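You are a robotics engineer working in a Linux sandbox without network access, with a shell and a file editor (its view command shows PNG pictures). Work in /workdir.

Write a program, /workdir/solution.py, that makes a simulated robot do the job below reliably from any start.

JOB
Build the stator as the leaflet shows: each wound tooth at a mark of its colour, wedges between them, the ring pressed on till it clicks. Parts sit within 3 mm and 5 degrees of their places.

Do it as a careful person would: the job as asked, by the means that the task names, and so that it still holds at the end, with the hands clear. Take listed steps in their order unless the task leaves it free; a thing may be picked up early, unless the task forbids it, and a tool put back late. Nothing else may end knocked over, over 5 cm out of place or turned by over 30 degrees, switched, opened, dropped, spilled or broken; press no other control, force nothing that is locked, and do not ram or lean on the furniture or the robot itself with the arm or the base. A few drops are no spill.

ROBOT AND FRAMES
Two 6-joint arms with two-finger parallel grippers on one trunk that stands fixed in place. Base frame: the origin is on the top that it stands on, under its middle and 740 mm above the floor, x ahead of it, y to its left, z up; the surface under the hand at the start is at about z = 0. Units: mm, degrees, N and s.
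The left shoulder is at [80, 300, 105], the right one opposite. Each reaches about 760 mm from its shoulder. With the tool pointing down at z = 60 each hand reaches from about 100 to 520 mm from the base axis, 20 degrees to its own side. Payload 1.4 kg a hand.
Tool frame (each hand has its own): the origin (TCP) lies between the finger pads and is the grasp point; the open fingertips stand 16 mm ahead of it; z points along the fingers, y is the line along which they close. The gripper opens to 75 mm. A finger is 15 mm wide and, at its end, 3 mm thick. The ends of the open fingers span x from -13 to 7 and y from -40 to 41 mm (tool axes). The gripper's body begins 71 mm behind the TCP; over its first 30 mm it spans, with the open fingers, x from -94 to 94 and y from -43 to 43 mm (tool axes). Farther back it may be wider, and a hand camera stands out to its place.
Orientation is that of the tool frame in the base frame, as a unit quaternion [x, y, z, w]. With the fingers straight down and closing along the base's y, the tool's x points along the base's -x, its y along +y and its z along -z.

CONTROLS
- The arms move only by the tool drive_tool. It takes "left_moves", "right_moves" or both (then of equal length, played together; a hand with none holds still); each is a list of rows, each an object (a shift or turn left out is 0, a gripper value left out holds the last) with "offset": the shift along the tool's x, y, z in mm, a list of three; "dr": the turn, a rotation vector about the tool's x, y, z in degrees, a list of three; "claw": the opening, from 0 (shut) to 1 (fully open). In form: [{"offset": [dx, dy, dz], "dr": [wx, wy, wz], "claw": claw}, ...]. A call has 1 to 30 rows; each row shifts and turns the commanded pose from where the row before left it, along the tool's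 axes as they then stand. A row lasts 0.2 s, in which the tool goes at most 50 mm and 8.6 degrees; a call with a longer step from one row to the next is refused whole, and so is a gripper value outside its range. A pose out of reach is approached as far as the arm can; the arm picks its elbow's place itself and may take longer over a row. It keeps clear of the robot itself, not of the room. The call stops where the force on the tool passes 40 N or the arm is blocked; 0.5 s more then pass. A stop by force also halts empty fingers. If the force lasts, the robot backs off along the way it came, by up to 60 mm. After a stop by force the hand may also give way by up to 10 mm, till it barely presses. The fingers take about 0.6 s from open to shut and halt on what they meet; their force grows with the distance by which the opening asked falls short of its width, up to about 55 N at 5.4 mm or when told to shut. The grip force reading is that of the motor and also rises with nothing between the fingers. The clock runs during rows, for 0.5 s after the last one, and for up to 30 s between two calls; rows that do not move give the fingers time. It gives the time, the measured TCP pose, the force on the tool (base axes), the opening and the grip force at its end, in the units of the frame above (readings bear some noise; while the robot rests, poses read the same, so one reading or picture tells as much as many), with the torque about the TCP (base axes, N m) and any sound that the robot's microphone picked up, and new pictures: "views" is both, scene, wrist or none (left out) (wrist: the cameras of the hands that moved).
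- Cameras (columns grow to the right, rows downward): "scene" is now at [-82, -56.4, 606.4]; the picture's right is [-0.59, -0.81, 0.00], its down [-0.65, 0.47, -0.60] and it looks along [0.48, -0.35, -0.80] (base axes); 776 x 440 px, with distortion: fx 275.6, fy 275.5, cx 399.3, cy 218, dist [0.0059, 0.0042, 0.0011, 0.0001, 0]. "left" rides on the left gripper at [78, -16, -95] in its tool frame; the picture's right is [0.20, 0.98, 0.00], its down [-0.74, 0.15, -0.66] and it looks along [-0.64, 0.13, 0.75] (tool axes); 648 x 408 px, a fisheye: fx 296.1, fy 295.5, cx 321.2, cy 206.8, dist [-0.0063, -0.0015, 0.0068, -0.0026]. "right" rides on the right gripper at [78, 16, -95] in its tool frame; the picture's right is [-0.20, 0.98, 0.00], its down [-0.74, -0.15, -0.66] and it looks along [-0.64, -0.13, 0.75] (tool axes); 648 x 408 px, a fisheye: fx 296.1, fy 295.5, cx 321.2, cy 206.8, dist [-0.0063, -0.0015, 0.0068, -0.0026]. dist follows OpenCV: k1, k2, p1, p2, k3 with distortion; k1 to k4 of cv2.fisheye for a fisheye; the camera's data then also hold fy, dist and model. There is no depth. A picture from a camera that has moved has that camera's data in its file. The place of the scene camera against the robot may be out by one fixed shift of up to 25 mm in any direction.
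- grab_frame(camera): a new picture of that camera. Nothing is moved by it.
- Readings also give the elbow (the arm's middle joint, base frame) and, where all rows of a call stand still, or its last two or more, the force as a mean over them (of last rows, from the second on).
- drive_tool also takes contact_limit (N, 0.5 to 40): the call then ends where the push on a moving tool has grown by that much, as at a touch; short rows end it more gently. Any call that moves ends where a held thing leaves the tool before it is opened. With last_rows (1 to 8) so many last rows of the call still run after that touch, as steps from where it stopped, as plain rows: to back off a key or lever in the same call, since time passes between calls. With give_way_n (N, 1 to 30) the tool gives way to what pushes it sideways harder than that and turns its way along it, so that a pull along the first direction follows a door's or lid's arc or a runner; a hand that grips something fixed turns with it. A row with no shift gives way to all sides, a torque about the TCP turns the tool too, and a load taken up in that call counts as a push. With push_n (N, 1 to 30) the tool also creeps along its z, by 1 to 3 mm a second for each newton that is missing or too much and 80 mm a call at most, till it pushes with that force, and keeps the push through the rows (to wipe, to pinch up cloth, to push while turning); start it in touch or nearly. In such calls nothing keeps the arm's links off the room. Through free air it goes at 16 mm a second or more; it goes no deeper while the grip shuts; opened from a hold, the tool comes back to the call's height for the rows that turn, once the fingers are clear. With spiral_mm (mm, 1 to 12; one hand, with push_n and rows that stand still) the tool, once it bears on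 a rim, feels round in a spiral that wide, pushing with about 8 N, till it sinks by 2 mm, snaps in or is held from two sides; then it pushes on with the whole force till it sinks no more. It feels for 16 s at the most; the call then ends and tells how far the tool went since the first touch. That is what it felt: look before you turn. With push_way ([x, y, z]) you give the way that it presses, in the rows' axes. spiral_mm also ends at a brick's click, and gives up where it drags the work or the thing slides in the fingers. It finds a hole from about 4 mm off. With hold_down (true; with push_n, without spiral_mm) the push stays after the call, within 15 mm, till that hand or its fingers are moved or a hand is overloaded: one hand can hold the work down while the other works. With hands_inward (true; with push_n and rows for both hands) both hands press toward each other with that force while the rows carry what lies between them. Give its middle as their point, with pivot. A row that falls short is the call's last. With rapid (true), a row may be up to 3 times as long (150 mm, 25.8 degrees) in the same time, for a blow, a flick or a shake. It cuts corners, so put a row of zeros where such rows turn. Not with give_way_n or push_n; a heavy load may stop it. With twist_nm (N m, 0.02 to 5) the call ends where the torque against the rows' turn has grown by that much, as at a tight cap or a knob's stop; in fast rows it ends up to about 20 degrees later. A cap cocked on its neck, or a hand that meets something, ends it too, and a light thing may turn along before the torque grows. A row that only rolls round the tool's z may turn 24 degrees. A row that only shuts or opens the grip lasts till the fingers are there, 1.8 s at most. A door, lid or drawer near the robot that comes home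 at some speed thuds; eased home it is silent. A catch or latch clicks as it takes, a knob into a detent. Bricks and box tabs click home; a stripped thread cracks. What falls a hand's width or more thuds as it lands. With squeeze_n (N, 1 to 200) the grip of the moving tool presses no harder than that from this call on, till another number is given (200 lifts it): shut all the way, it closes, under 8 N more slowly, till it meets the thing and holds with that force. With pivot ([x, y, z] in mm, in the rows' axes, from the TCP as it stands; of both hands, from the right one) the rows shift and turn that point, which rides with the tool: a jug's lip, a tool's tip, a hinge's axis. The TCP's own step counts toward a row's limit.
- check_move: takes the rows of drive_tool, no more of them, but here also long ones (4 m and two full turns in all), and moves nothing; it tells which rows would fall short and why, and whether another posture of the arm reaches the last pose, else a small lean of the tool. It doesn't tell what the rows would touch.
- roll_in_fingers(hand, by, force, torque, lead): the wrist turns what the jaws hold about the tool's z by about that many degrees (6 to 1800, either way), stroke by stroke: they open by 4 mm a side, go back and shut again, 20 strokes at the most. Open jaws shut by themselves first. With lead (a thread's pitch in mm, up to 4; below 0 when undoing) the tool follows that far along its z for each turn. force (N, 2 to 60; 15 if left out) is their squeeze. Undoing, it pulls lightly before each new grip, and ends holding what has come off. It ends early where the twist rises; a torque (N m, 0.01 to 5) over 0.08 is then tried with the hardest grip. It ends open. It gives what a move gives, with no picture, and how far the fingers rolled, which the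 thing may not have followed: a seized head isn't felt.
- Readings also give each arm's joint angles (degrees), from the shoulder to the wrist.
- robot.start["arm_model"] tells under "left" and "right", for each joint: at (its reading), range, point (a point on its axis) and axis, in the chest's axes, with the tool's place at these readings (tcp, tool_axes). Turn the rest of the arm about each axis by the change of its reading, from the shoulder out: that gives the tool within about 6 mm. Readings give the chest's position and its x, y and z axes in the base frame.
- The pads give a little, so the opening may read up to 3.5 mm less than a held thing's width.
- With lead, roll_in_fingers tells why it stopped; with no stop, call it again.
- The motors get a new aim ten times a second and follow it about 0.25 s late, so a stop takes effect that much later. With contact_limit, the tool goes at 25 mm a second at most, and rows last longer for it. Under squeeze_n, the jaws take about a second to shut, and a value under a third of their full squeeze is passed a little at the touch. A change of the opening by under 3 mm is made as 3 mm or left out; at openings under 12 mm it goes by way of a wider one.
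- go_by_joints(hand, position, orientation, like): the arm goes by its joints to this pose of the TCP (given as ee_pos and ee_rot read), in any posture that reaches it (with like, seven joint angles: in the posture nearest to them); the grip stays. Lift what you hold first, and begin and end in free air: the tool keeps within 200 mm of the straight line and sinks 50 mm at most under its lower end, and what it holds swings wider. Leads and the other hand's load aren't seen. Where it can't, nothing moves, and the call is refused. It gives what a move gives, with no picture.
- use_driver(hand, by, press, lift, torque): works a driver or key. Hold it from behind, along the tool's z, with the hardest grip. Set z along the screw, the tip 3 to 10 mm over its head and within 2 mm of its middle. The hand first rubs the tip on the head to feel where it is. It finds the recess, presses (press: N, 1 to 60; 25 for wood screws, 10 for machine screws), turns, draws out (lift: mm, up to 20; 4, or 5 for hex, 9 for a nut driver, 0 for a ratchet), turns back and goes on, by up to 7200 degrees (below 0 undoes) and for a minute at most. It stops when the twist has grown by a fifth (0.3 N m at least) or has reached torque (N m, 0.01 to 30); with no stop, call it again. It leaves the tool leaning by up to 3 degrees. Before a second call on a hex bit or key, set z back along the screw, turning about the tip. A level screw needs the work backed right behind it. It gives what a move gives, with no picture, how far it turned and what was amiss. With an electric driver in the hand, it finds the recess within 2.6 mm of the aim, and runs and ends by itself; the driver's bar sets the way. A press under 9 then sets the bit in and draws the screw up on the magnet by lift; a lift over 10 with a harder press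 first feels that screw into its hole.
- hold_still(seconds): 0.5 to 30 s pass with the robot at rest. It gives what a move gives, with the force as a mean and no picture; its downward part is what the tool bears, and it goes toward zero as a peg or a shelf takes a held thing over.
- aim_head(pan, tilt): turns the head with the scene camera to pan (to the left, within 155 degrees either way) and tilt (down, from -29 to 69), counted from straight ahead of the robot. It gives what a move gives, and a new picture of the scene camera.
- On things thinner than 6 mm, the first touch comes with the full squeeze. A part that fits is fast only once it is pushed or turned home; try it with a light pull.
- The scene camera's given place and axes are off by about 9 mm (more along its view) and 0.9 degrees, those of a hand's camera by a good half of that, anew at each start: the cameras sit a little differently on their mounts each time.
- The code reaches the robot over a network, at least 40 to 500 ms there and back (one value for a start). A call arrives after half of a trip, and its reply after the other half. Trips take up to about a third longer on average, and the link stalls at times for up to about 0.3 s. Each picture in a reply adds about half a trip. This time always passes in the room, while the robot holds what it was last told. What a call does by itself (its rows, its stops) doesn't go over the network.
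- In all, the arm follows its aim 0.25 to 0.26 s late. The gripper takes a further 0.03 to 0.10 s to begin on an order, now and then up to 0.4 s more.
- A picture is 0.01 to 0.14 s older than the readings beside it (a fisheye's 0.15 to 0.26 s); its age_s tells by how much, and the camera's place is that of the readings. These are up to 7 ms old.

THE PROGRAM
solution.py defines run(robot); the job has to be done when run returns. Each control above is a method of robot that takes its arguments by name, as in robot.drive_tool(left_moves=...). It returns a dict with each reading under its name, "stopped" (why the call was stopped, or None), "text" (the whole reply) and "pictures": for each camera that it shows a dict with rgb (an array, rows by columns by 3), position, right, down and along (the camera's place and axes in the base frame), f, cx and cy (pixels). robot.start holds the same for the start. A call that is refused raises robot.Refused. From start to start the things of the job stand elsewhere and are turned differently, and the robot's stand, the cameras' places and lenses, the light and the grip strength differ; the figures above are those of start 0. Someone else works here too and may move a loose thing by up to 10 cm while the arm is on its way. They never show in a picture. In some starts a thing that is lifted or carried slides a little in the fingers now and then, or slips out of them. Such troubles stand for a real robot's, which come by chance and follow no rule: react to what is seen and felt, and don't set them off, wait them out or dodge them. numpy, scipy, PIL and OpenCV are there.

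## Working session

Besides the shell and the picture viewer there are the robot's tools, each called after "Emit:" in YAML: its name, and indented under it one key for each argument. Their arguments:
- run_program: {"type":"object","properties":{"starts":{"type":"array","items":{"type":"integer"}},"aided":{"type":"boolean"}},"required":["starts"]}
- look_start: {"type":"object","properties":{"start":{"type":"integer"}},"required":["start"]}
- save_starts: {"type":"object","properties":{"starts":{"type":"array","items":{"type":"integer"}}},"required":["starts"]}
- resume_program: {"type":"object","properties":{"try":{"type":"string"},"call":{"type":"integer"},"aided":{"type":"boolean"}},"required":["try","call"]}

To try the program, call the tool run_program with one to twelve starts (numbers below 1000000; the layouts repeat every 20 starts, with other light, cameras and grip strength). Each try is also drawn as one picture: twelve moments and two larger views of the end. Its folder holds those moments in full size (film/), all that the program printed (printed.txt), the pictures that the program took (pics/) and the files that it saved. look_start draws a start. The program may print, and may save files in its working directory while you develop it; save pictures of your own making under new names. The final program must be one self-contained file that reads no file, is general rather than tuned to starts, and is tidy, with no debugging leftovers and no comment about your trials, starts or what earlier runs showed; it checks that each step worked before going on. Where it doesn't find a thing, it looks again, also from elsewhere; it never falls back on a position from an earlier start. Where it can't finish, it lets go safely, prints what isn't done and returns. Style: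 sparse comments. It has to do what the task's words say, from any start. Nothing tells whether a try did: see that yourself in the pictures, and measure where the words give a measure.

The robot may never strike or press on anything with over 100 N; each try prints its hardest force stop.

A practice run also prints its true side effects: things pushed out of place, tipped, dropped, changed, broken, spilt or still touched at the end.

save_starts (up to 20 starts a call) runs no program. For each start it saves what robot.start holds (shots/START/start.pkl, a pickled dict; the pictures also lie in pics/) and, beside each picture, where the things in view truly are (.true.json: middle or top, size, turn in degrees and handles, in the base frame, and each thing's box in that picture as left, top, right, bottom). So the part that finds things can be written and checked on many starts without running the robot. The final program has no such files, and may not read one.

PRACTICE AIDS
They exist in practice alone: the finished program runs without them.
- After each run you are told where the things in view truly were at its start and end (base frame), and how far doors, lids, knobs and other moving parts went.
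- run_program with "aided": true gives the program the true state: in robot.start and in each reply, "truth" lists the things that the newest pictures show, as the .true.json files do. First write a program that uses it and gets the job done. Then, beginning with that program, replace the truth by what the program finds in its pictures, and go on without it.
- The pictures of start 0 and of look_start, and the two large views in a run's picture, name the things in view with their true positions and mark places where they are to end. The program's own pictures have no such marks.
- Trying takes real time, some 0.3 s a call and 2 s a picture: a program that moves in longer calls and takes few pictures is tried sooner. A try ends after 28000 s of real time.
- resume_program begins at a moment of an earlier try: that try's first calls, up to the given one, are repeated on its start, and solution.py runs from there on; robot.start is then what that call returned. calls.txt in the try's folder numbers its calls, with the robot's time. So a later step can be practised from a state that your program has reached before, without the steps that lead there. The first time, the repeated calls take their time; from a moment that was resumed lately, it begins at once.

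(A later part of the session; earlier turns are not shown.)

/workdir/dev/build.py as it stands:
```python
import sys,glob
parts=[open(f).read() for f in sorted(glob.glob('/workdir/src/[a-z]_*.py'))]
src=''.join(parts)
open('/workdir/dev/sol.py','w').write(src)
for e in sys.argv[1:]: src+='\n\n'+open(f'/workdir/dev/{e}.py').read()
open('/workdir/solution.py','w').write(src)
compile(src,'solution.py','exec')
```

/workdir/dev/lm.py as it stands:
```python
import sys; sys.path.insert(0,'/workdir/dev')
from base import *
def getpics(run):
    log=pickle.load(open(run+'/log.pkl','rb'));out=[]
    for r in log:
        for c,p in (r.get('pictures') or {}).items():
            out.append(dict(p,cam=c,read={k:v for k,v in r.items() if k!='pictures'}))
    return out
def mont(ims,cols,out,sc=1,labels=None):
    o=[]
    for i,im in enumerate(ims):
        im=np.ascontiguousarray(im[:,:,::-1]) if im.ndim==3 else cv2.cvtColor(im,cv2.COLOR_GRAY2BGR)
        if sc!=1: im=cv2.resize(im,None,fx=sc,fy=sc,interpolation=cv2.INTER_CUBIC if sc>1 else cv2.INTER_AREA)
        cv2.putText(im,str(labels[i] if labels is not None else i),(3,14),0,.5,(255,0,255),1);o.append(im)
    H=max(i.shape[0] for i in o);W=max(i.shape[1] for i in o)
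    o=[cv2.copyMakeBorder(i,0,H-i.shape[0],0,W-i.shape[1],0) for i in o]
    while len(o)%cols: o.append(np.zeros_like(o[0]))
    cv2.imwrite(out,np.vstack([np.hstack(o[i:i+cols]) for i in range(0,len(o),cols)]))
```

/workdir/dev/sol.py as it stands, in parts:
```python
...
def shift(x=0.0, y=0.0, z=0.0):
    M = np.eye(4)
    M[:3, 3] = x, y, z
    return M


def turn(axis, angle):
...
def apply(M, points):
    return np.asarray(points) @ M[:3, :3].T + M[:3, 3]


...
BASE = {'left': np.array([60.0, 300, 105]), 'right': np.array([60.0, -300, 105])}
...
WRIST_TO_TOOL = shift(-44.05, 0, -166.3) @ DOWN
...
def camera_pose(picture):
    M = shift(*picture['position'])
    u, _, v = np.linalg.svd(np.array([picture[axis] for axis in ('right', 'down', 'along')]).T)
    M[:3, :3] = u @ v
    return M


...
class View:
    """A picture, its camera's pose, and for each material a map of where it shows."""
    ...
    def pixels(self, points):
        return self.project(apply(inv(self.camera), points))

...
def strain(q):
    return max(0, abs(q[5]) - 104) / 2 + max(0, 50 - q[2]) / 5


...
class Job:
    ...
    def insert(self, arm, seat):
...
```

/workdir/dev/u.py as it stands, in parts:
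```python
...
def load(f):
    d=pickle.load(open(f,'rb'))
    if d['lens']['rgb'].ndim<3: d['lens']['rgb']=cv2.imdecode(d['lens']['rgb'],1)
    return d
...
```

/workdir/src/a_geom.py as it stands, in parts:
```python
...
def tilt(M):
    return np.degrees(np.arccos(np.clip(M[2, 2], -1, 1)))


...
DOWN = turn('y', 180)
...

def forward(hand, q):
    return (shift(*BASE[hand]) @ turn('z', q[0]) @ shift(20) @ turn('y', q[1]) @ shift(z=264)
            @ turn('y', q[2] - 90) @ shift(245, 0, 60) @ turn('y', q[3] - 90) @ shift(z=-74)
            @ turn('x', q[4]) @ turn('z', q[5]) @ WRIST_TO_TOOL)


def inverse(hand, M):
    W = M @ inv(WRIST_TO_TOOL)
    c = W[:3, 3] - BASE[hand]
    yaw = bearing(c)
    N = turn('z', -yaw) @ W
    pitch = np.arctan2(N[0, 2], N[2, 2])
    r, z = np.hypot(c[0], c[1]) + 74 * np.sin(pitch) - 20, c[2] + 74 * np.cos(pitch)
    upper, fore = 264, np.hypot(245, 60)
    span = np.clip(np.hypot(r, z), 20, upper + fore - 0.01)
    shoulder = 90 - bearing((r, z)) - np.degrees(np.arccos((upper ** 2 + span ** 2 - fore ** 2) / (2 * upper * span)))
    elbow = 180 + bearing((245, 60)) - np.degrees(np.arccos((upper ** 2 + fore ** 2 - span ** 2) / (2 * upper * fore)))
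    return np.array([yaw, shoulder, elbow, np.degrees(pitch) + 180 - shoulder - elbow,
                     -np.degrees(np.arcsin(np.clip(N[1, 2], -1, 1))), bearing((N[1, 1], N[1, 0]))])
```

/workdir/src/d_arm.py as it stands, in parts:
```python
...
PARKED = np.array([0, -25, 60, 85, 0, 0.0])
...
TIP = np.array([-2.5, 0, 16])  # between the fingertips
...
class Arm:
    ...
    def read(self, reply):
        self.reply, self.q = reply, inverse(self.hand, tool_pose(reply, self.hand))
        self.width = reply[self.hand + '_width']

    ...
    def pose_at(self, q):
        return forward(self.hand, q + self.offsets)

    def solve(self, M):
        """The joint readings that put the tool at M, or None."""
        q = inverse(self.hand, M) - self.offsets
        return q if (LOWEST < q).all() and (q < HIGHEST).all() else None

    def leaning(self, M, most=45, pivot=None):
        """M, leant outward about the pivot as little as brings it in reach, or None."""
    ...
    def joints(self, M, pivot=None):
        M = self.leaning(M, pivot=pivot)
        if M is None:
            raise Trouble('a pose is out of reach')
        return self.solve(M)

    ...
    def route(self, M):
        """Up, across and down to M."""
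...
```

```bash
cd /workdir; tail -40 runs/028_start22/log.txt | cut -c1-330; echo; tail -32 runs/028_start27/log.txt | cut -c1-330; ls runs | tail -12; sed -n 500,520p runs/028_start22/calls.txt | cut -c1-250
```

```text
#412 s81 632s down depth 20.0 of 51.8 nose [2.0 -0.5] rot [0.3 -0.4 -0.0] F [0.8 0.6 0.3]
#413 s81 635s down depth 52.4 of 51.8 nose [-0.9 1.1] rot [-0.1 0.0 0.3] F [0.1 -0.1 1.2]
#416 s82 639s confirm 0.87 83 88 10 5 7 4 5 2 at [-0.5 -1.1 3.0 1.2 -0.1 -1.7] TRUE z 47.0 dyaw -1 tilt 0
#422 s82 646s pushed 3.01 -0.48 [2.5 -0.2 11.6]
#425 s83 651s confirm 0.80 93 91 66 39 33 32 31 29 at [-0.5 -0.0 -1.6 0.2 -0.7 -1.8] TRUE z 47.0 dyaw -1 tilt 0
#425 s83 651s plan wedge [230.9 3.1] left w25 cost 0.0 roll 57 tilt 1 -> seat -60
#427 s84 654s rack 0.95 [187.2 51.6 2.0 -0.5 -0.5 -87.0] wedge 0.83/35 0.65/31
#427 s84 655s plan wedge [230.1 2.3] left w25 cost 0.0 roll 57 tilt 1 -> seat -60
#430 s84 657s grip w 23.8 off [-0.5 -1.1 -0.6]
#433 s85 664s sight 0.97 0.89 dhold [-1.0 -1.0 -0.2 0.5 0.9 -0.4] dH [1.8 0.0 0.3]
#436 s86 668s sight 0.96 0.87 dhold [0.1 -0.2 0.6 0.3 0.0 0.3] dH [2.7 -0.1 0.6]
#441 s86 676s down depth 21.9 of 51.3 nose [-1.1 0.2] rot [-0.1 -0.1 0.4] F [3.1 -0.8 0.9]
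#442 s86 678s down depth 52.0 of 51.3 nose [-0.1 -1.0] rot [0.0 0.4 -0.1] F [0.7 -0.2 1.3]
#445 s87 682s confirm 0.82 85 20 17 15 16 15 11 12 at [0.1 -0.1 -1.1 0.1 0.5 -0.4]
#446 s87 683s check every row is in reach
#446 s87 683s plan wedge [190.0 0.2] left w25 cost 0.0 roll -104 tilt 1 -> seat -20
#449 s88 689s rack 0.92 [182.1 51.8 2.1 -1.0 -0.3 -87.3] wedge 0.72/33 0.58/24
#450 s88 690s check every row is in reach
#450 s88 690s plan wedge [185.0 0.4] left w25 cost 0.0 roll -103 tilt 1 -> seat -20
#453 s88 693s grip w 23.4 off [0.0 -0.0 0.5]
#456 s89 701s sight 0.98 0.82 dhold [0.3 -1.2 1.1 -1.0 -0.2 -0.2] dH [-0.5 -1.5 0.6]
#459 s90 706s sight 0.98 0.83 dhold [-0.1 0.1 0.3 -0.2 -0.0 0.1] dH [0.6 -0.8 0.7]
#465 s90 715s down depth 19.4 of 50.4 nose [1.2 -0.4] rot [-0.2 -0.4 -0.1] F [3.2 -0.8 1.8]
#466 s90 717s down depth 51.7 of 50.4 nose [-0.6 -0.6] rot [-0.4 0.3 0.1] F [0.9 -0.2 1.8]
#469 s91 720s confirm 0.85 78 85 16 16 18 20 22 17 at [-0.4 0.9 2.4 -1.0 -0.6 1.3] TRUE z 47.0 dyaw 1 tilt 0
#469 s91 721s plan ring [436.9 -33.8] left w16 cost 0.0 roll 62 tilt 1 -> seat 0
#471 s92 725s inspect 0.59 [437.3 -35.3 3.6] yaw 0 tilt 1 moved 2
#471 s92 726s plan ring [437.3 -35.2] left w16 cost 0.0 roll 63 tilt 1 -> seat 0
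#474 s92 731s grip w 15.8 off [-0.8 0.3 -0.7]
#477 s93 737s sight 0.61 0.92 dhold [3.2 1.9 -0.7 -0.3 -0.2 -0.1] dH [1.5 0.3 -1.4]
#481 s94 743s sight 0.56 0.91 dhold [0.0 -0.1 -0.0 0.0 -0.1 -0.4] dH [0.3 1.4 -1.0]
#483 s95 755s sight 0.52 0.95 dhold [-0.3 -0.2 0.5 -0.2 0.2 -0.3] dH [0.1 1.1 -1.6]
#490 s95 771s down depth 1.6 of 2.2 nose [1.0 0.5] rot [-0.5 -0.2 0.2] F [0.1 0.0 2.1]
   #491 the left tool went since the first touch: [0.5, -0.3, -0.3]
#491 s95 801s down depth 3.7 of 2.2 nose [-0.1 -0.7] rot [-0.5 -0.3 0.2] F [-1.0 3.0 8.2]
#504 s96 828s ring 0.96 0.82 at [-0.4 -0.2 -1.3 -0.2 0.1 -0.0] dH [-1.3 -1.8 1.2]
#506 s96 831s stance left -10.36 0.22 [-3.6 25.3 81.1 74.2 -0.5 -36.5] [82.0 1.0 20.9]
   #507 right hand out of reach, approached as far as the arm can: row 25 (row 25: the arm would meet the other arm; short by 39.0 mm and 5.0 degrees) | the right forearm leant on something, up to 6 N
   #508 right hand out of reach, approached as far as the arm can: row 1 (row 1: the arm would meet the other arm; short by 35.0 mm and 4.0 degrees)
#509 s96 836s end filled [3, 3, 3, 9, 1] clicked False t 873  tooth min [-0.9 -0.3 0.0 0.2 0.0] max [0.5 0.4 0.0 1.2 0.0] wedge min [-1.1 -0.6 0.0 -0.8 0.0] max [2.1 0.8 0.0 1.2 0.0]

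#413 s71 489s grip w 23.5 off [-0.2 -1.4 1.8]
#416 s72 495s sight 0.95 0.86 dhold [-1.7 -0.7 2.1 0.2 1.4 0.2] dH [0.3 0.3 0.4]
#421 s73 501s sight 0.98 0.87 dhold [0.5 -0.7 1.7 0.8 -0.1 0.2] dH [0.4 -0.1 0.4]
#424 s73 506s down depth 23.6 of 47.8 nose [-2.5 2.0] rot [0.2 0.5 0.2] F [0.9 -0.1 0.6]
#425 s73 508s down depth 47.0 of 47.8 nose [-1.0 -0.4] rot [0.1 0.1 -0.3] F [1.6 0.6 1.4]
#428 s74 512s confirm 0.83 97 50 46 42 39 36 33 32 at [-0.1 0.1 -0.8 -0.2 0.1 -0.8] TRUE z 47.0 dyaw -2 tilt 0
#428 s74 512s plan wedge [223.3 0.9] left w25 cost 0.0 roll -80 tilt 1 -> seat -20
#430 s75 517s rack 0.92 [156.5 20.2 2.1 -0.8 -0.1 -57.7] wedge 0.89/42 0.70/29
#430 s75 517s plan wedge [218.3 -2.0] left w25 cost 0.0 roll -79 tilt 1 -> seat -20
#436 s75 521s grip w 23.5 off [0.2 1.4 -2.7]
#439 s76 528s sight 0.96 0.88 dhold [-0.5 1.0 -0.7 -0.3 0.5 -0.5] dH [-0.1 -1.6 0.3]
#441 s77 531s sight 0.98 0.89 dhold [-0.1 0.0 0.3 -0.1 0.1 -0.1] dH [1.0 -0.8 0.2]
#445 s77 537s down depth 21.9 of 52.2 nose [0.2 -0.8] rot [-0.6 -0.2 0.2] F [2.9 -1.3 1.2]
#446 s77 539s down depth 50.7 of 52.2 nose [0.8 -0.0] rot [-0.3 -0.3 0.1] F [-0.8 0.3 0.1]
#449 s78 542s confirm 0.85 96 21 15 15 15 16 16 16 at [-0.5 0.1 -1.3 0.1 -1.1 -0.2]
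#449 s78 543s plan ring [420.9 -43.6] left w16 cost 0.0 roll 65 tilt 1 -> seat 0
#451 s79 546s inspect 0.53 [418.3 -44.8 3.3] yaw 0 tilt 1 moved 3
#451 s79 547s plan ring [418.3 -44.7] left w16 cost 0.0 roll -104 tilt 1 -> seat 0
#453 s80 552s inspect 0.63 [415.0 -46.5 4.5] yaw -0 tilt 1 moved 4
#453 s80 554s plan ring [414.9 -46.5] left w16 cost 0.0 roll -104 tilt 1 -> seat 0
#456 s80 557s grip w 15.0 off [-0.9 -0.6 0.1]
#459 s81 572s sight 0.51 0.96 dhold [-3.2 -2.0 -0.3 -0.4 0.3 0.7] dH [-0.6 0.9 -0.3]
#466 s82 597s sight 0.52 0.98 dhold [0.0 0.0 0.1 -0.0 0.0 1.0] dH [-2.0 0.5 -0.4]
#468 s83 617s sight 0.52 1.00 dhold [0.0 -0.1 0.0 -0.1 -0.1 -0.2] dH [-2.0 0.3 -0.5]
#469 s83 629s down depth 4.5 of 2.1 nose [0.6 0.5] rot [0.1 -0.1 -0.1] F [-1.1 -0.2 4.9]
#482 s84 656s ring 0.96 0.68 at [-0.6 -0.3 -0.9 -0.0 -0.2 0.0] dH [0.6 -0.6 0.4]
#484 s84 658s stance left -10.62 0.29 [-3.9 25.3 81.3 73.9 -0.3 -36.7] [80.1 -1.0 19.6]
   #485 right hand out of reach, approached as far as the arm can: row 24 (row 24: the arm would meet the other arm; short by 5.0 mm and 1.0 degrees) | the right forearm leant on something, up to 9 N
   #486 right hand out of reach, approached as far as the arm can: row 1 (row 1: the arm would meet the other arm; short by 39.0 mm and 4.0 degrees) | the right forearm leant on something, up to 4 N
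#487 s84 662s end filled [3, 3, 3, 9, 1] clicked False t 693  tooth min [-0.9 -0.4 0.0 -0.8 0.0] max [0.3 0.4 0.0 0.2 0.0] wedge min [-1.2 -0.0 0.0 -0.8 0.0] max [2.0 0.7 0.0 1.2 0.0]
   #488 the left forearm leant on something, up to 8 N
   #489 the left forearm leant on something, up to 18 N
025_start16
026_start16
027_start22
027_start27
027_start29
027_start32
028_start22
028_start27
028_start29
028_start32
029_start26
030_start22
500 851.8 s drive_tool
501 852.2 s grab_frame
502 858.8 s drive_tool
503 862.1 s drive_tool
504 862.5 s grab_frame
505 865.0 s drive_tool
506 866.3 s drive_tool
507 872.2 s drive_tool
508 873.3 s drive_tool
509 873.7 s grab_frame
510 875.0 s drive_tool
511 878.5 s drive_tool
512 884.0 s drive_tool
```

```bash
cd /workdir; cat dev/u.py dev/mm.py; python - <<'E'
import pickle
L=pickle.load(open('dev/layouts.pkl','rb'))
print(type(L)); 
x=L[0]; print(x if not isinstance(x,dict) else {k:(type(v),getattr(v,'shape',None)) for k,v in x.items()})
E
ls dev; ls runs/030*
```

```text
import sys,glob,pickle,json,time,os
sys.path.insert(0,'/workdir/dev')
from sol import *
from lm import mont
np.set_printoptions(precision=2,suppress=True,linewidth=200)
def shot(s): return pickle.load(open(f'/workdir/shots/{s}/start.pkl','rb'))
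def last(k=1): return sorted(glob.glob('/workdir/runs/*'))[-k]
def load(f):
    d=pickle.load(open(f,'rb'))
    if d['lens']['rgb'].ndim<3: d['lens']['rgb']=cv2.imdecode(d['lens']['rgb'],1)
    return d
def crop(v,P,r=60,out=600,g=.7):
    u=v.pixels(P);A=np.float32([[2*r/out,0,u[0]-r],[0,2*r/out,u[1]-r]])
    im=cv2.warpAffine(v.rgb,A,(out,out),flags=cv2.INTER_CUBIC+cv2.WARP_INVERSE_MAP)
    return (255*np.clip(im/255,0,1)**g).astype(np.uint8),lambda Q:(v.pixels(Q)-u+r)*out/2/r
import sys,cv2,numpy as np
fs=sys.argv[2:];n=int(sys.argv[1]);ims=[cv2.imread(f) for f in fs]
W=1800//n;ims=[cv2.resize(i,(W,int(W*0.6)),interpolation=cv2.INTER_AREA) if n>1 else i for i in ims]
while len(ims)%n: ims.append(0*ims[0])
cv2.imwrite('/workdir/a.png',np.vstack([np.hstack(ims[k:k+n]) for k in range(0,len(ims),n)]))
<class 'dict'>
{'H': (<class 'numpy.ndarray'>, (4, 4)), 'rack': (<class 'numpy.ndarray'>, (4, 4)), 'ring': (<class 'NoneType'>, None), 'truth': (<class 'list'>, None)}
RES
__pycache__
a.png
b.png
ba.py
base.py
build.py
dbg.py
dry.py
fitfinger.py
h.pkl
kin0.py
layouts.pkl
lg.sh
lm.py
m.py
m0.png
m12.png
m16.png
m4.png
m8.png
mm.py
models0.py
mont.py
mount.pkl
plot.py
res.py
self.pkl
sol.py
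t.pkl
t.py
t2.py
t_leaf.py
t_scene.py
t_self.py
t_self2.py
tv.pkl
u.py
vis.py
x_drop.py
x_ins.py
x_press.py
x_ring.py
x_self.py
x_servo.py
calls.txt
film
film.png
head0.png
head1.png
log.txt
pics
printed.txt
s001_look.jpg
s002_look.jpg
solution.py
```

View /workdir/runs/030_start22/film.png

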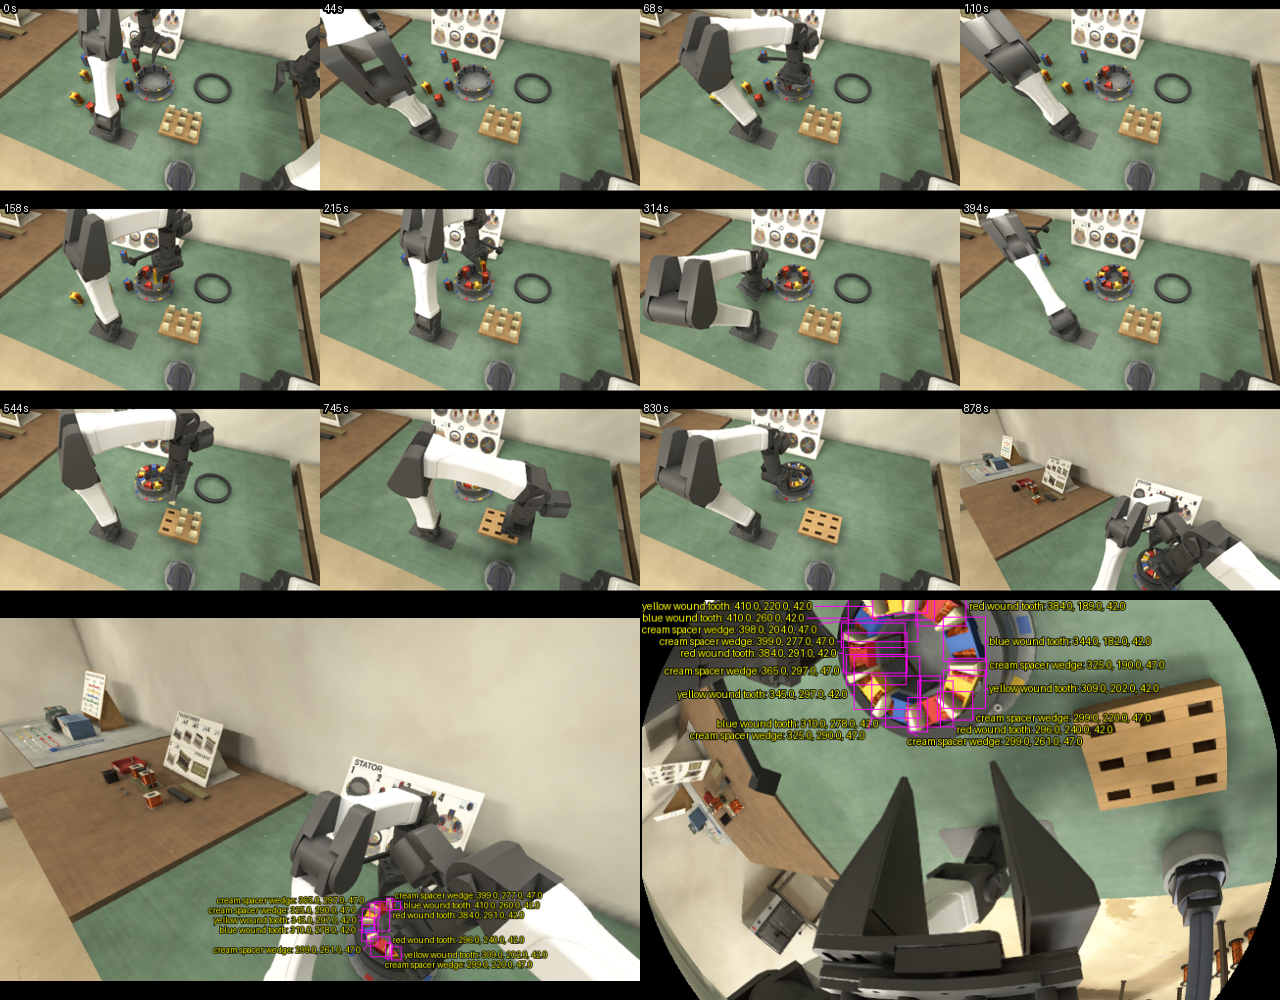

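```bash
cd /workdir; cat runs/030_start22/log.txt; python - <<'E'
import sys; sys.path.insert(0,'dev')
from u import *
L=pickle.load(open('dev/layouts.pkl','rb'))
for k in range(20):
    H=L[k]['H']; print(k, H[:2,3].round(), 'dl %.0f dr %.0f'%(np.linalg.norm(H[:2,3]-BASE['left'][:2]),np.linalg.norm(H[:2,3]-BASE['right'][:2])), 'rack',None if L[k]['rack'] is None else L[k]['rack'][:2,3].round())
E
```

```text
[-3.3 25.2 81.2 74.2 -0.5 -36.5][405.6 307.0 94.0][192.0, 291.9, 344.1]
[68.0 40.1 34.1 83.2 -0.8 95.0][291.8 151.3 211.4][131.0, -123.9, 307.1]
0 [ 355. -258.] dl 632 dr 298 rack [ 190. -459.]
1 [351.  41.] dl 390 dr 448 rack [ 253. -166.]
2 [354. 242.] dl 300 dr 617 rack [189.  52.]
3 [ 357. -258.] dl 633 dr 300 rack [ 200. -476.]
4 [358.  42.] dl 394 dr 454 rack [ 242. -197.]
5 [ 430. -145.] dl 579 dr 401 rack [ 422. -435.]
6 [355. -59.] dl 465 dr 381 rack [ -6. 663.]
7 [354. 240.] dl 300 dr 615 rack [158.  20.]
8 [353. 141.] dl 334 dr 530 rack [149. -10.]
9 [355. 142.] dl 334 dr 531 rack [205. -98.]
10 [355. 141.] dl 335 dr 531 rack [148. -35.]
11 [351.  42.] dl 389 dr 449 rack [206. -92.]
12 [356. 242.] dl 302 dr 618 rack [146.  53.]
13 [356.  40.] dl 394 dr 450 rack [189. -79.]
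14 [ 434. -142.] dl 579 dr 406 rack [ 421. -335.]
15 [358. 143.] dl 337 dr 534 rack [579. 880.]
16 [351. -60.] dl 463 dr 377 rack [ 217. -214.]
17 [358.  41.] dl 395 dr 453 rack [ 159. -103.]
18 [ 428. -146.] dl 578 dr 399 rack [ 395. -394.]
19 [355. -58.] dl 464 dr 382 rack [ 220. -219.]
```

```bash
cd /workdir; ls runs/030_start22/pics | tail -8; ls runs/030_start22/film | head -30; cat runs/030_start22/pics/$(ls runs/030_start22/pics | grep scene.json | tail -1); cat dev/lm.py | head -30
```

```text
561_scene.json
561_scene.png
562_scene.json
562_scene.png
563_left.json
563_left.png
564_right.json
564_right.png
00_0s.png
01_44s.png
02_68s.png
03_110s.png
04_158s.png
05_215s.png
06_314s.png
07_394s.png
08_544s.png
09_745s.png
10_830s.png
11_878s.png
{"position": [-65.6, 79.1, 651.8], "right": [0.6423, -0.7665, 0.0], "down": [-0.3829, -0.3209, -0.8663], "along": [0.664, 0.5564, -0.4996], "f": 364.0, "cx": 399.3, "cy": 218.0, "fy": 364.0, "dist": [0.0059, 0.0042, 0.0011, 0.0001, 0], "model": "radial", "age_s": 0.025}import sys; sys.path.insert(0,'/workdir/dev')
from base import *
def getpics(run):
    log=pickle.load(open(run+'/log.pkl','rb'));out=[]
    for r in log:
        for c,p in (r.get('pictures') or {}).items():
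            out.append(dict(p,cam=c,read={k:v for k,v in r.items() if k!='pictures'}))
    return out
def mont(ims,cols,out,sc=1,labels=None):
    o=[]
    for i,im in enumerate(ims):
        im=np.ascontiguousarray(im[:,:,::-1]) if im.ndim==3 else cv2.cvtColor(im,cv2.COLOR_GRAY2BGR)
        if sc!=1: im=cv2.resize(im,None,fx=sc,fy=sc,interpolation=cv2.INTER_CUBIC if sc>1 else cv2.INTER_AREA)
        cv2.putText(im,str(labels[i] if labels is not None else i),(3,14),0,.5,(255,0,255),1);o.append(im)
    H=max(i.shape[0] for i in o);W=max(i.shape[1] for i in o)
    o=[cv2.copyMakeBorder(i,0,H-i.shape[0],0,W-i.shape[1],0) for i in o]
    while len(o)%cols: o.append(np.zeros_like(o[0]))
    cv2.imwrite(out,np.vstack([np.hstack(o[i:i+cols]) for i in range(0,len(o),cols)]))
```

```bash
cd /workdir; cat > dev/t.py <<'E'
from u import *
def frames(hand,q):
    A=shift(*BASE[hand])@turn('z',q[0])@shift(20)@turn('y',q[1]);B=A@shift(z=264)@turn('y',q[2]-90);C=B@shift(245,0,60)@turn('y',q[3]-90);D=C@shift(z=-74);E=D@turn('x',q[4])@turn('z',q[5])@WRIST_TO_TOOL
    return A,B,C,D,E
ims=[]
for n in (561,562):
    d=json.load(open(f'runs/030_start22/pics/{n}_scene.json'));d['rgb']=cv2.imread(f'runs/030_start22/pics/{n}_scene.png')[:,:,::-1]
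    v=View(d,camera_pose(d));im=cv2.resize((255*(v.rgb/255)**.6).astype(np.uint8),None,fx=2,fy=2,interpolation=cv2.INTER_CUBIC)[:,:,::-1].copy()
    for h,q in(('left',[-3.3,25.2,81.2,74.2,-0.5,-36.5]),('right',[68.0,40.1,34.1,83.2,-0.8,95.0])):
        A,B,C,D,E=frames(h,q)
        P=np.array([A[:3,3],B[:3,3],apply(B,(60,0,60)),C[:3,3],D[:3,3],E[:3,3]])
        cv2.polylines(im,[np.int32(v.pixels(P)*2)],False,(0,0,255),1)
        for x in (0,50,100,150):
            u=v.pixels(apply(D,(x,0,0)))*2;cv2.circle(im,tuple(np.int32(u)),3,(0,255,255),-1)
        for y in(-60,60):
            u=v.pixels(apply(B,(0,y,0)))*2;cv2.circle(im,tuple(np.int32(u)),3,(255,255,0),-1)
    ims.append(im[:, 300:1500] if n==561 else im[:,352:])
cv2.imwrite('a.png',np.vstack(ims))
E
python dev/t.py
```

```text
(no output)
```

View /workdir/a.png

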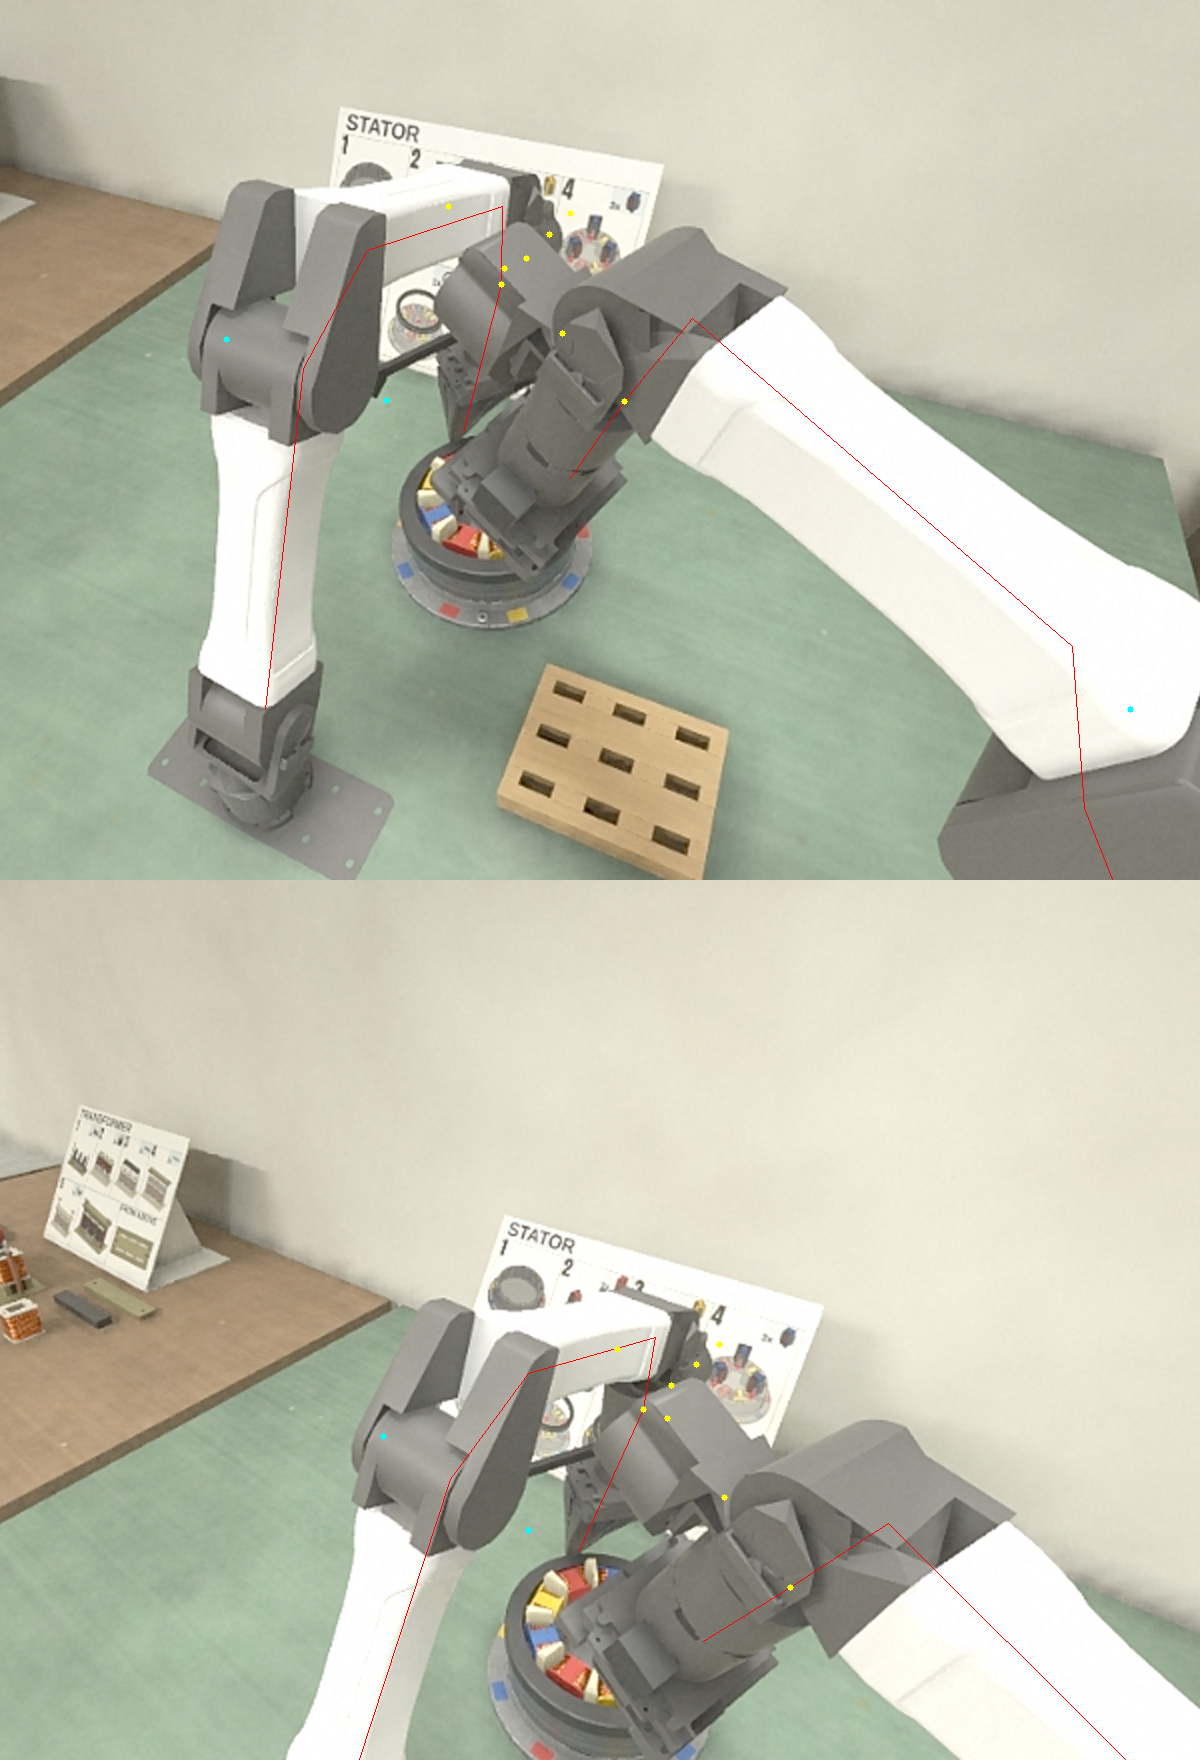

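```bash
cd /workdir; export OMP_NUM_THREADS=1; python - <<'E'
import re
p='src/a_geom.py';s=open(p).read()
old=s[s.index('def forward(hand, q):'):s.index('def inverse(hand, M):')]
new='''def links(hand, q):
    """The poses of forearm, wrist and tool."""
    forearm = shift(*BASE[hand]) @ turn('z', q[0]) @ shift(20) @ turn('y', q[1]) @ shift(z=264) @ turn('y', q[2] - 90)
    wrist = forearm @ shift(245, 0, 60) @ turn('y', q[3] - 90) @ shift(z=-74)
    return forearm, wrist, wrist @ turn('x', q[4]) @ turn('z', q[5]) @ WRIST_TO_TOOL


def forward(hand, q):
    return links(hand, q)[-1]


def bulk(hand, q):
    """The middles of balls, 50 mm in radius, that cover the arm from the elbow on."""
    middles = ([(0, 0, 0), (50, 0, 50), (115, 0, 60), (180, 0, 60), (245, 0, 60)], [(0, 0, 0), (45, 0, 0), (90, 0, 0)],
               [(-44, 0, -130), (-60, 0, -86), (0, 0, -86), (70, 0, -100)])
    return np.vstack([apply(M, points) for M, points in zip(links(hand, q), middles)])


'''
s=s.replace(old,new);open(p,'w').write(s)
E
python dev/build.py dbg; cat > dev/t.py <<'E'
from u import *
from scipy.spatial.distance import cdist
class FA(Arm):
    def __init__(s,h): s.hand=h;s.base=BASE[h];s.offsets=np.zeros(6);s.lag=np.zeros(6);s.held=None;s.width=40;s.aloft=True;s.q=PARKED.copy()
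arms=[FA('left'),FA('right')]
K=np.array([80,80,80,10,10,10.])
def bend(arm,q,F):
    J=np.array([apply(arm.pose_at(q+a/10),TIP)-apply(arm.pose_at(q),TIP) for a in np.eye(6)])*10
    return -J[:,2]*F*57.3**2/1000/K
L=pickle.load(open('dev/layouts.pkl','rb'))
for k in (0,1,2,5,8,16):
    H=L[k]['H'][:2,3];res=[];t0=time.time()
    for ang in range(30,151,15):
        opts=[]
        for arm,side in zip(arms,(ang,ang+180)):
            o=[];fr=shift(*H,90)@turn('z',side)@shift(81.5)
            for lean,yaw in itertools.product((0,10,20),range(0,360,30)):
                M=arm.leaning(fr@turn('y',lean)@turn('z',yaw)@DOWN@shift(*-TIP),40,fr[:3,3])
                if M is None: continue
                q=arm.solve(M);ql=arm.joints(shift(z=-20)@M,fr[:3,3]);b=bend(arm,ql,14)
                o.append((tilt(M@DOWN)**2/80+strain(q)+np.abs(b[3:]).sum()/3,q,bulk(arm.hand,q),lean,yaw,tilt(M@DOWN),ql,b))
            opts.append(o)
        for a,b in itertools.product(*opts):
            gap=cdist(a[2],b[2]).min()-100
            res.append((a[0]+b[0]+max(0,60-gap)**2/60,gap,ang,a,b))
    r=min(res,key=lambda r:r[0]);print(k,H.round(),'cost %.1f gap %.0f ang %d  %.1fs'%(*r[:3],time.time()-t0))
    for arm,o,other in zip(arms,r[3:],r[3:][::-1]):
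        path=[PARKED]+arm.route(arm.pose_at(o[1]));g=min(cdist(bulk(arm.hand,a+(b-a)*t),other[2]).min()-100 for a,b in zip(path,path[1:]) for t in np.linspace(0,1,12))
        print('   ',arm.hand,'lean %d yaw %d tilt %.0f'%o[3:6],o[6].round(),'bend',o[7].round(1),'as second: %.0f'%g)
E
python dev/t.py
```

```text
0 [ 355. -258.] cost 11.1 gap 68 ang 105  0.7s
    left lean 20 yaw 300 tilt 20 [-54.  46.  54.  61.  -7. 100.] bend [-0.   5.3  3.4  7.   4.8 -1. ] as second: 68
    right lean 0 yaw 90 tilt 0 [-4. 19. 91. 70. -0. 19.] bend [-0.   3.   2.1 -3.2  1.1 -0. ] as second: 63
1 [351.  41.] cost 6.4 gap 64 ang 90  0.6s
    left lean 10 yaw 300 tilt 10 [-21.  17.  96.  64.  -9.  51.] bend [-0.   3.2  2.4 -0.8  4.9 -0.5] as second: 64
    right lean 10 yaw 90 tilt 10 [ 34.  28.  79.  67.   8. -35.] bend [-0.   3.7  2.4 -0.7 -4.   0.6] as second: 64
2 [354. 242.] cost 9.9 gap 59 ang 60  0.7s
    left lean 0 yaw 300 tilt 0 [ 2. 24. 85. 72. -0. -2.] bend [-0.   3.2  2.1 -3.3 -0.1 -0. ] as second: 44
    right lean 20 yaw 90 tilt 20 [ 57.  42.  60.  58.   1. -87.] bend [-0.   5.1  3.4  6.8 -3.4  1.1] as second: 54
5 [ 430. -145.] cost 7.1 gap 60 ang 120  0.7s
    left lean 10 yaw 300 tilt 10 [-43.  41.  60.  70.  -3. 103.] bend [-0.   4.8  3.   4.1  3.9 -0.5] as second: 60
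    right lean 10 yaw 90 tilt 10 [10. 43. 54. 81.  9. 21.] bend [-0.   4.   2.2 -2.5 -1.2  0.5] as second: 43
8 [353. 141.] cost 6.9 gap 68 ang 90  0.6s
    left lean 10 yaw 270 tilt 10 [ -8.  15.  97.  66. -10.   8.] bend [-0.   2.8  2.1 -2.8  3.  -0.6] as second: 68
    right lean 10 yaw 60 tilt 10 [ 43.  40.  61.  72.   7. -73.] bend [-0.   4.4  2.7  1.4 -5.   0.5] as second: 68
16 [351. -60.] cost 6.4 gap 65 ang 75  0.6s
    left lean 10 yaw 300 tilt 10 [-34.  36.  67.  74.  -9.  49.] bend [-0.   4.   2.4 -1.1  4.9 -0.5] as second: 65
    right lean 10 yaw 90 tilt 10 [ 22.  11. 103.  61.   8. -37.] bend [-0.   2.9  2.4 -0.6 -4.   0.6] as second: 65
```

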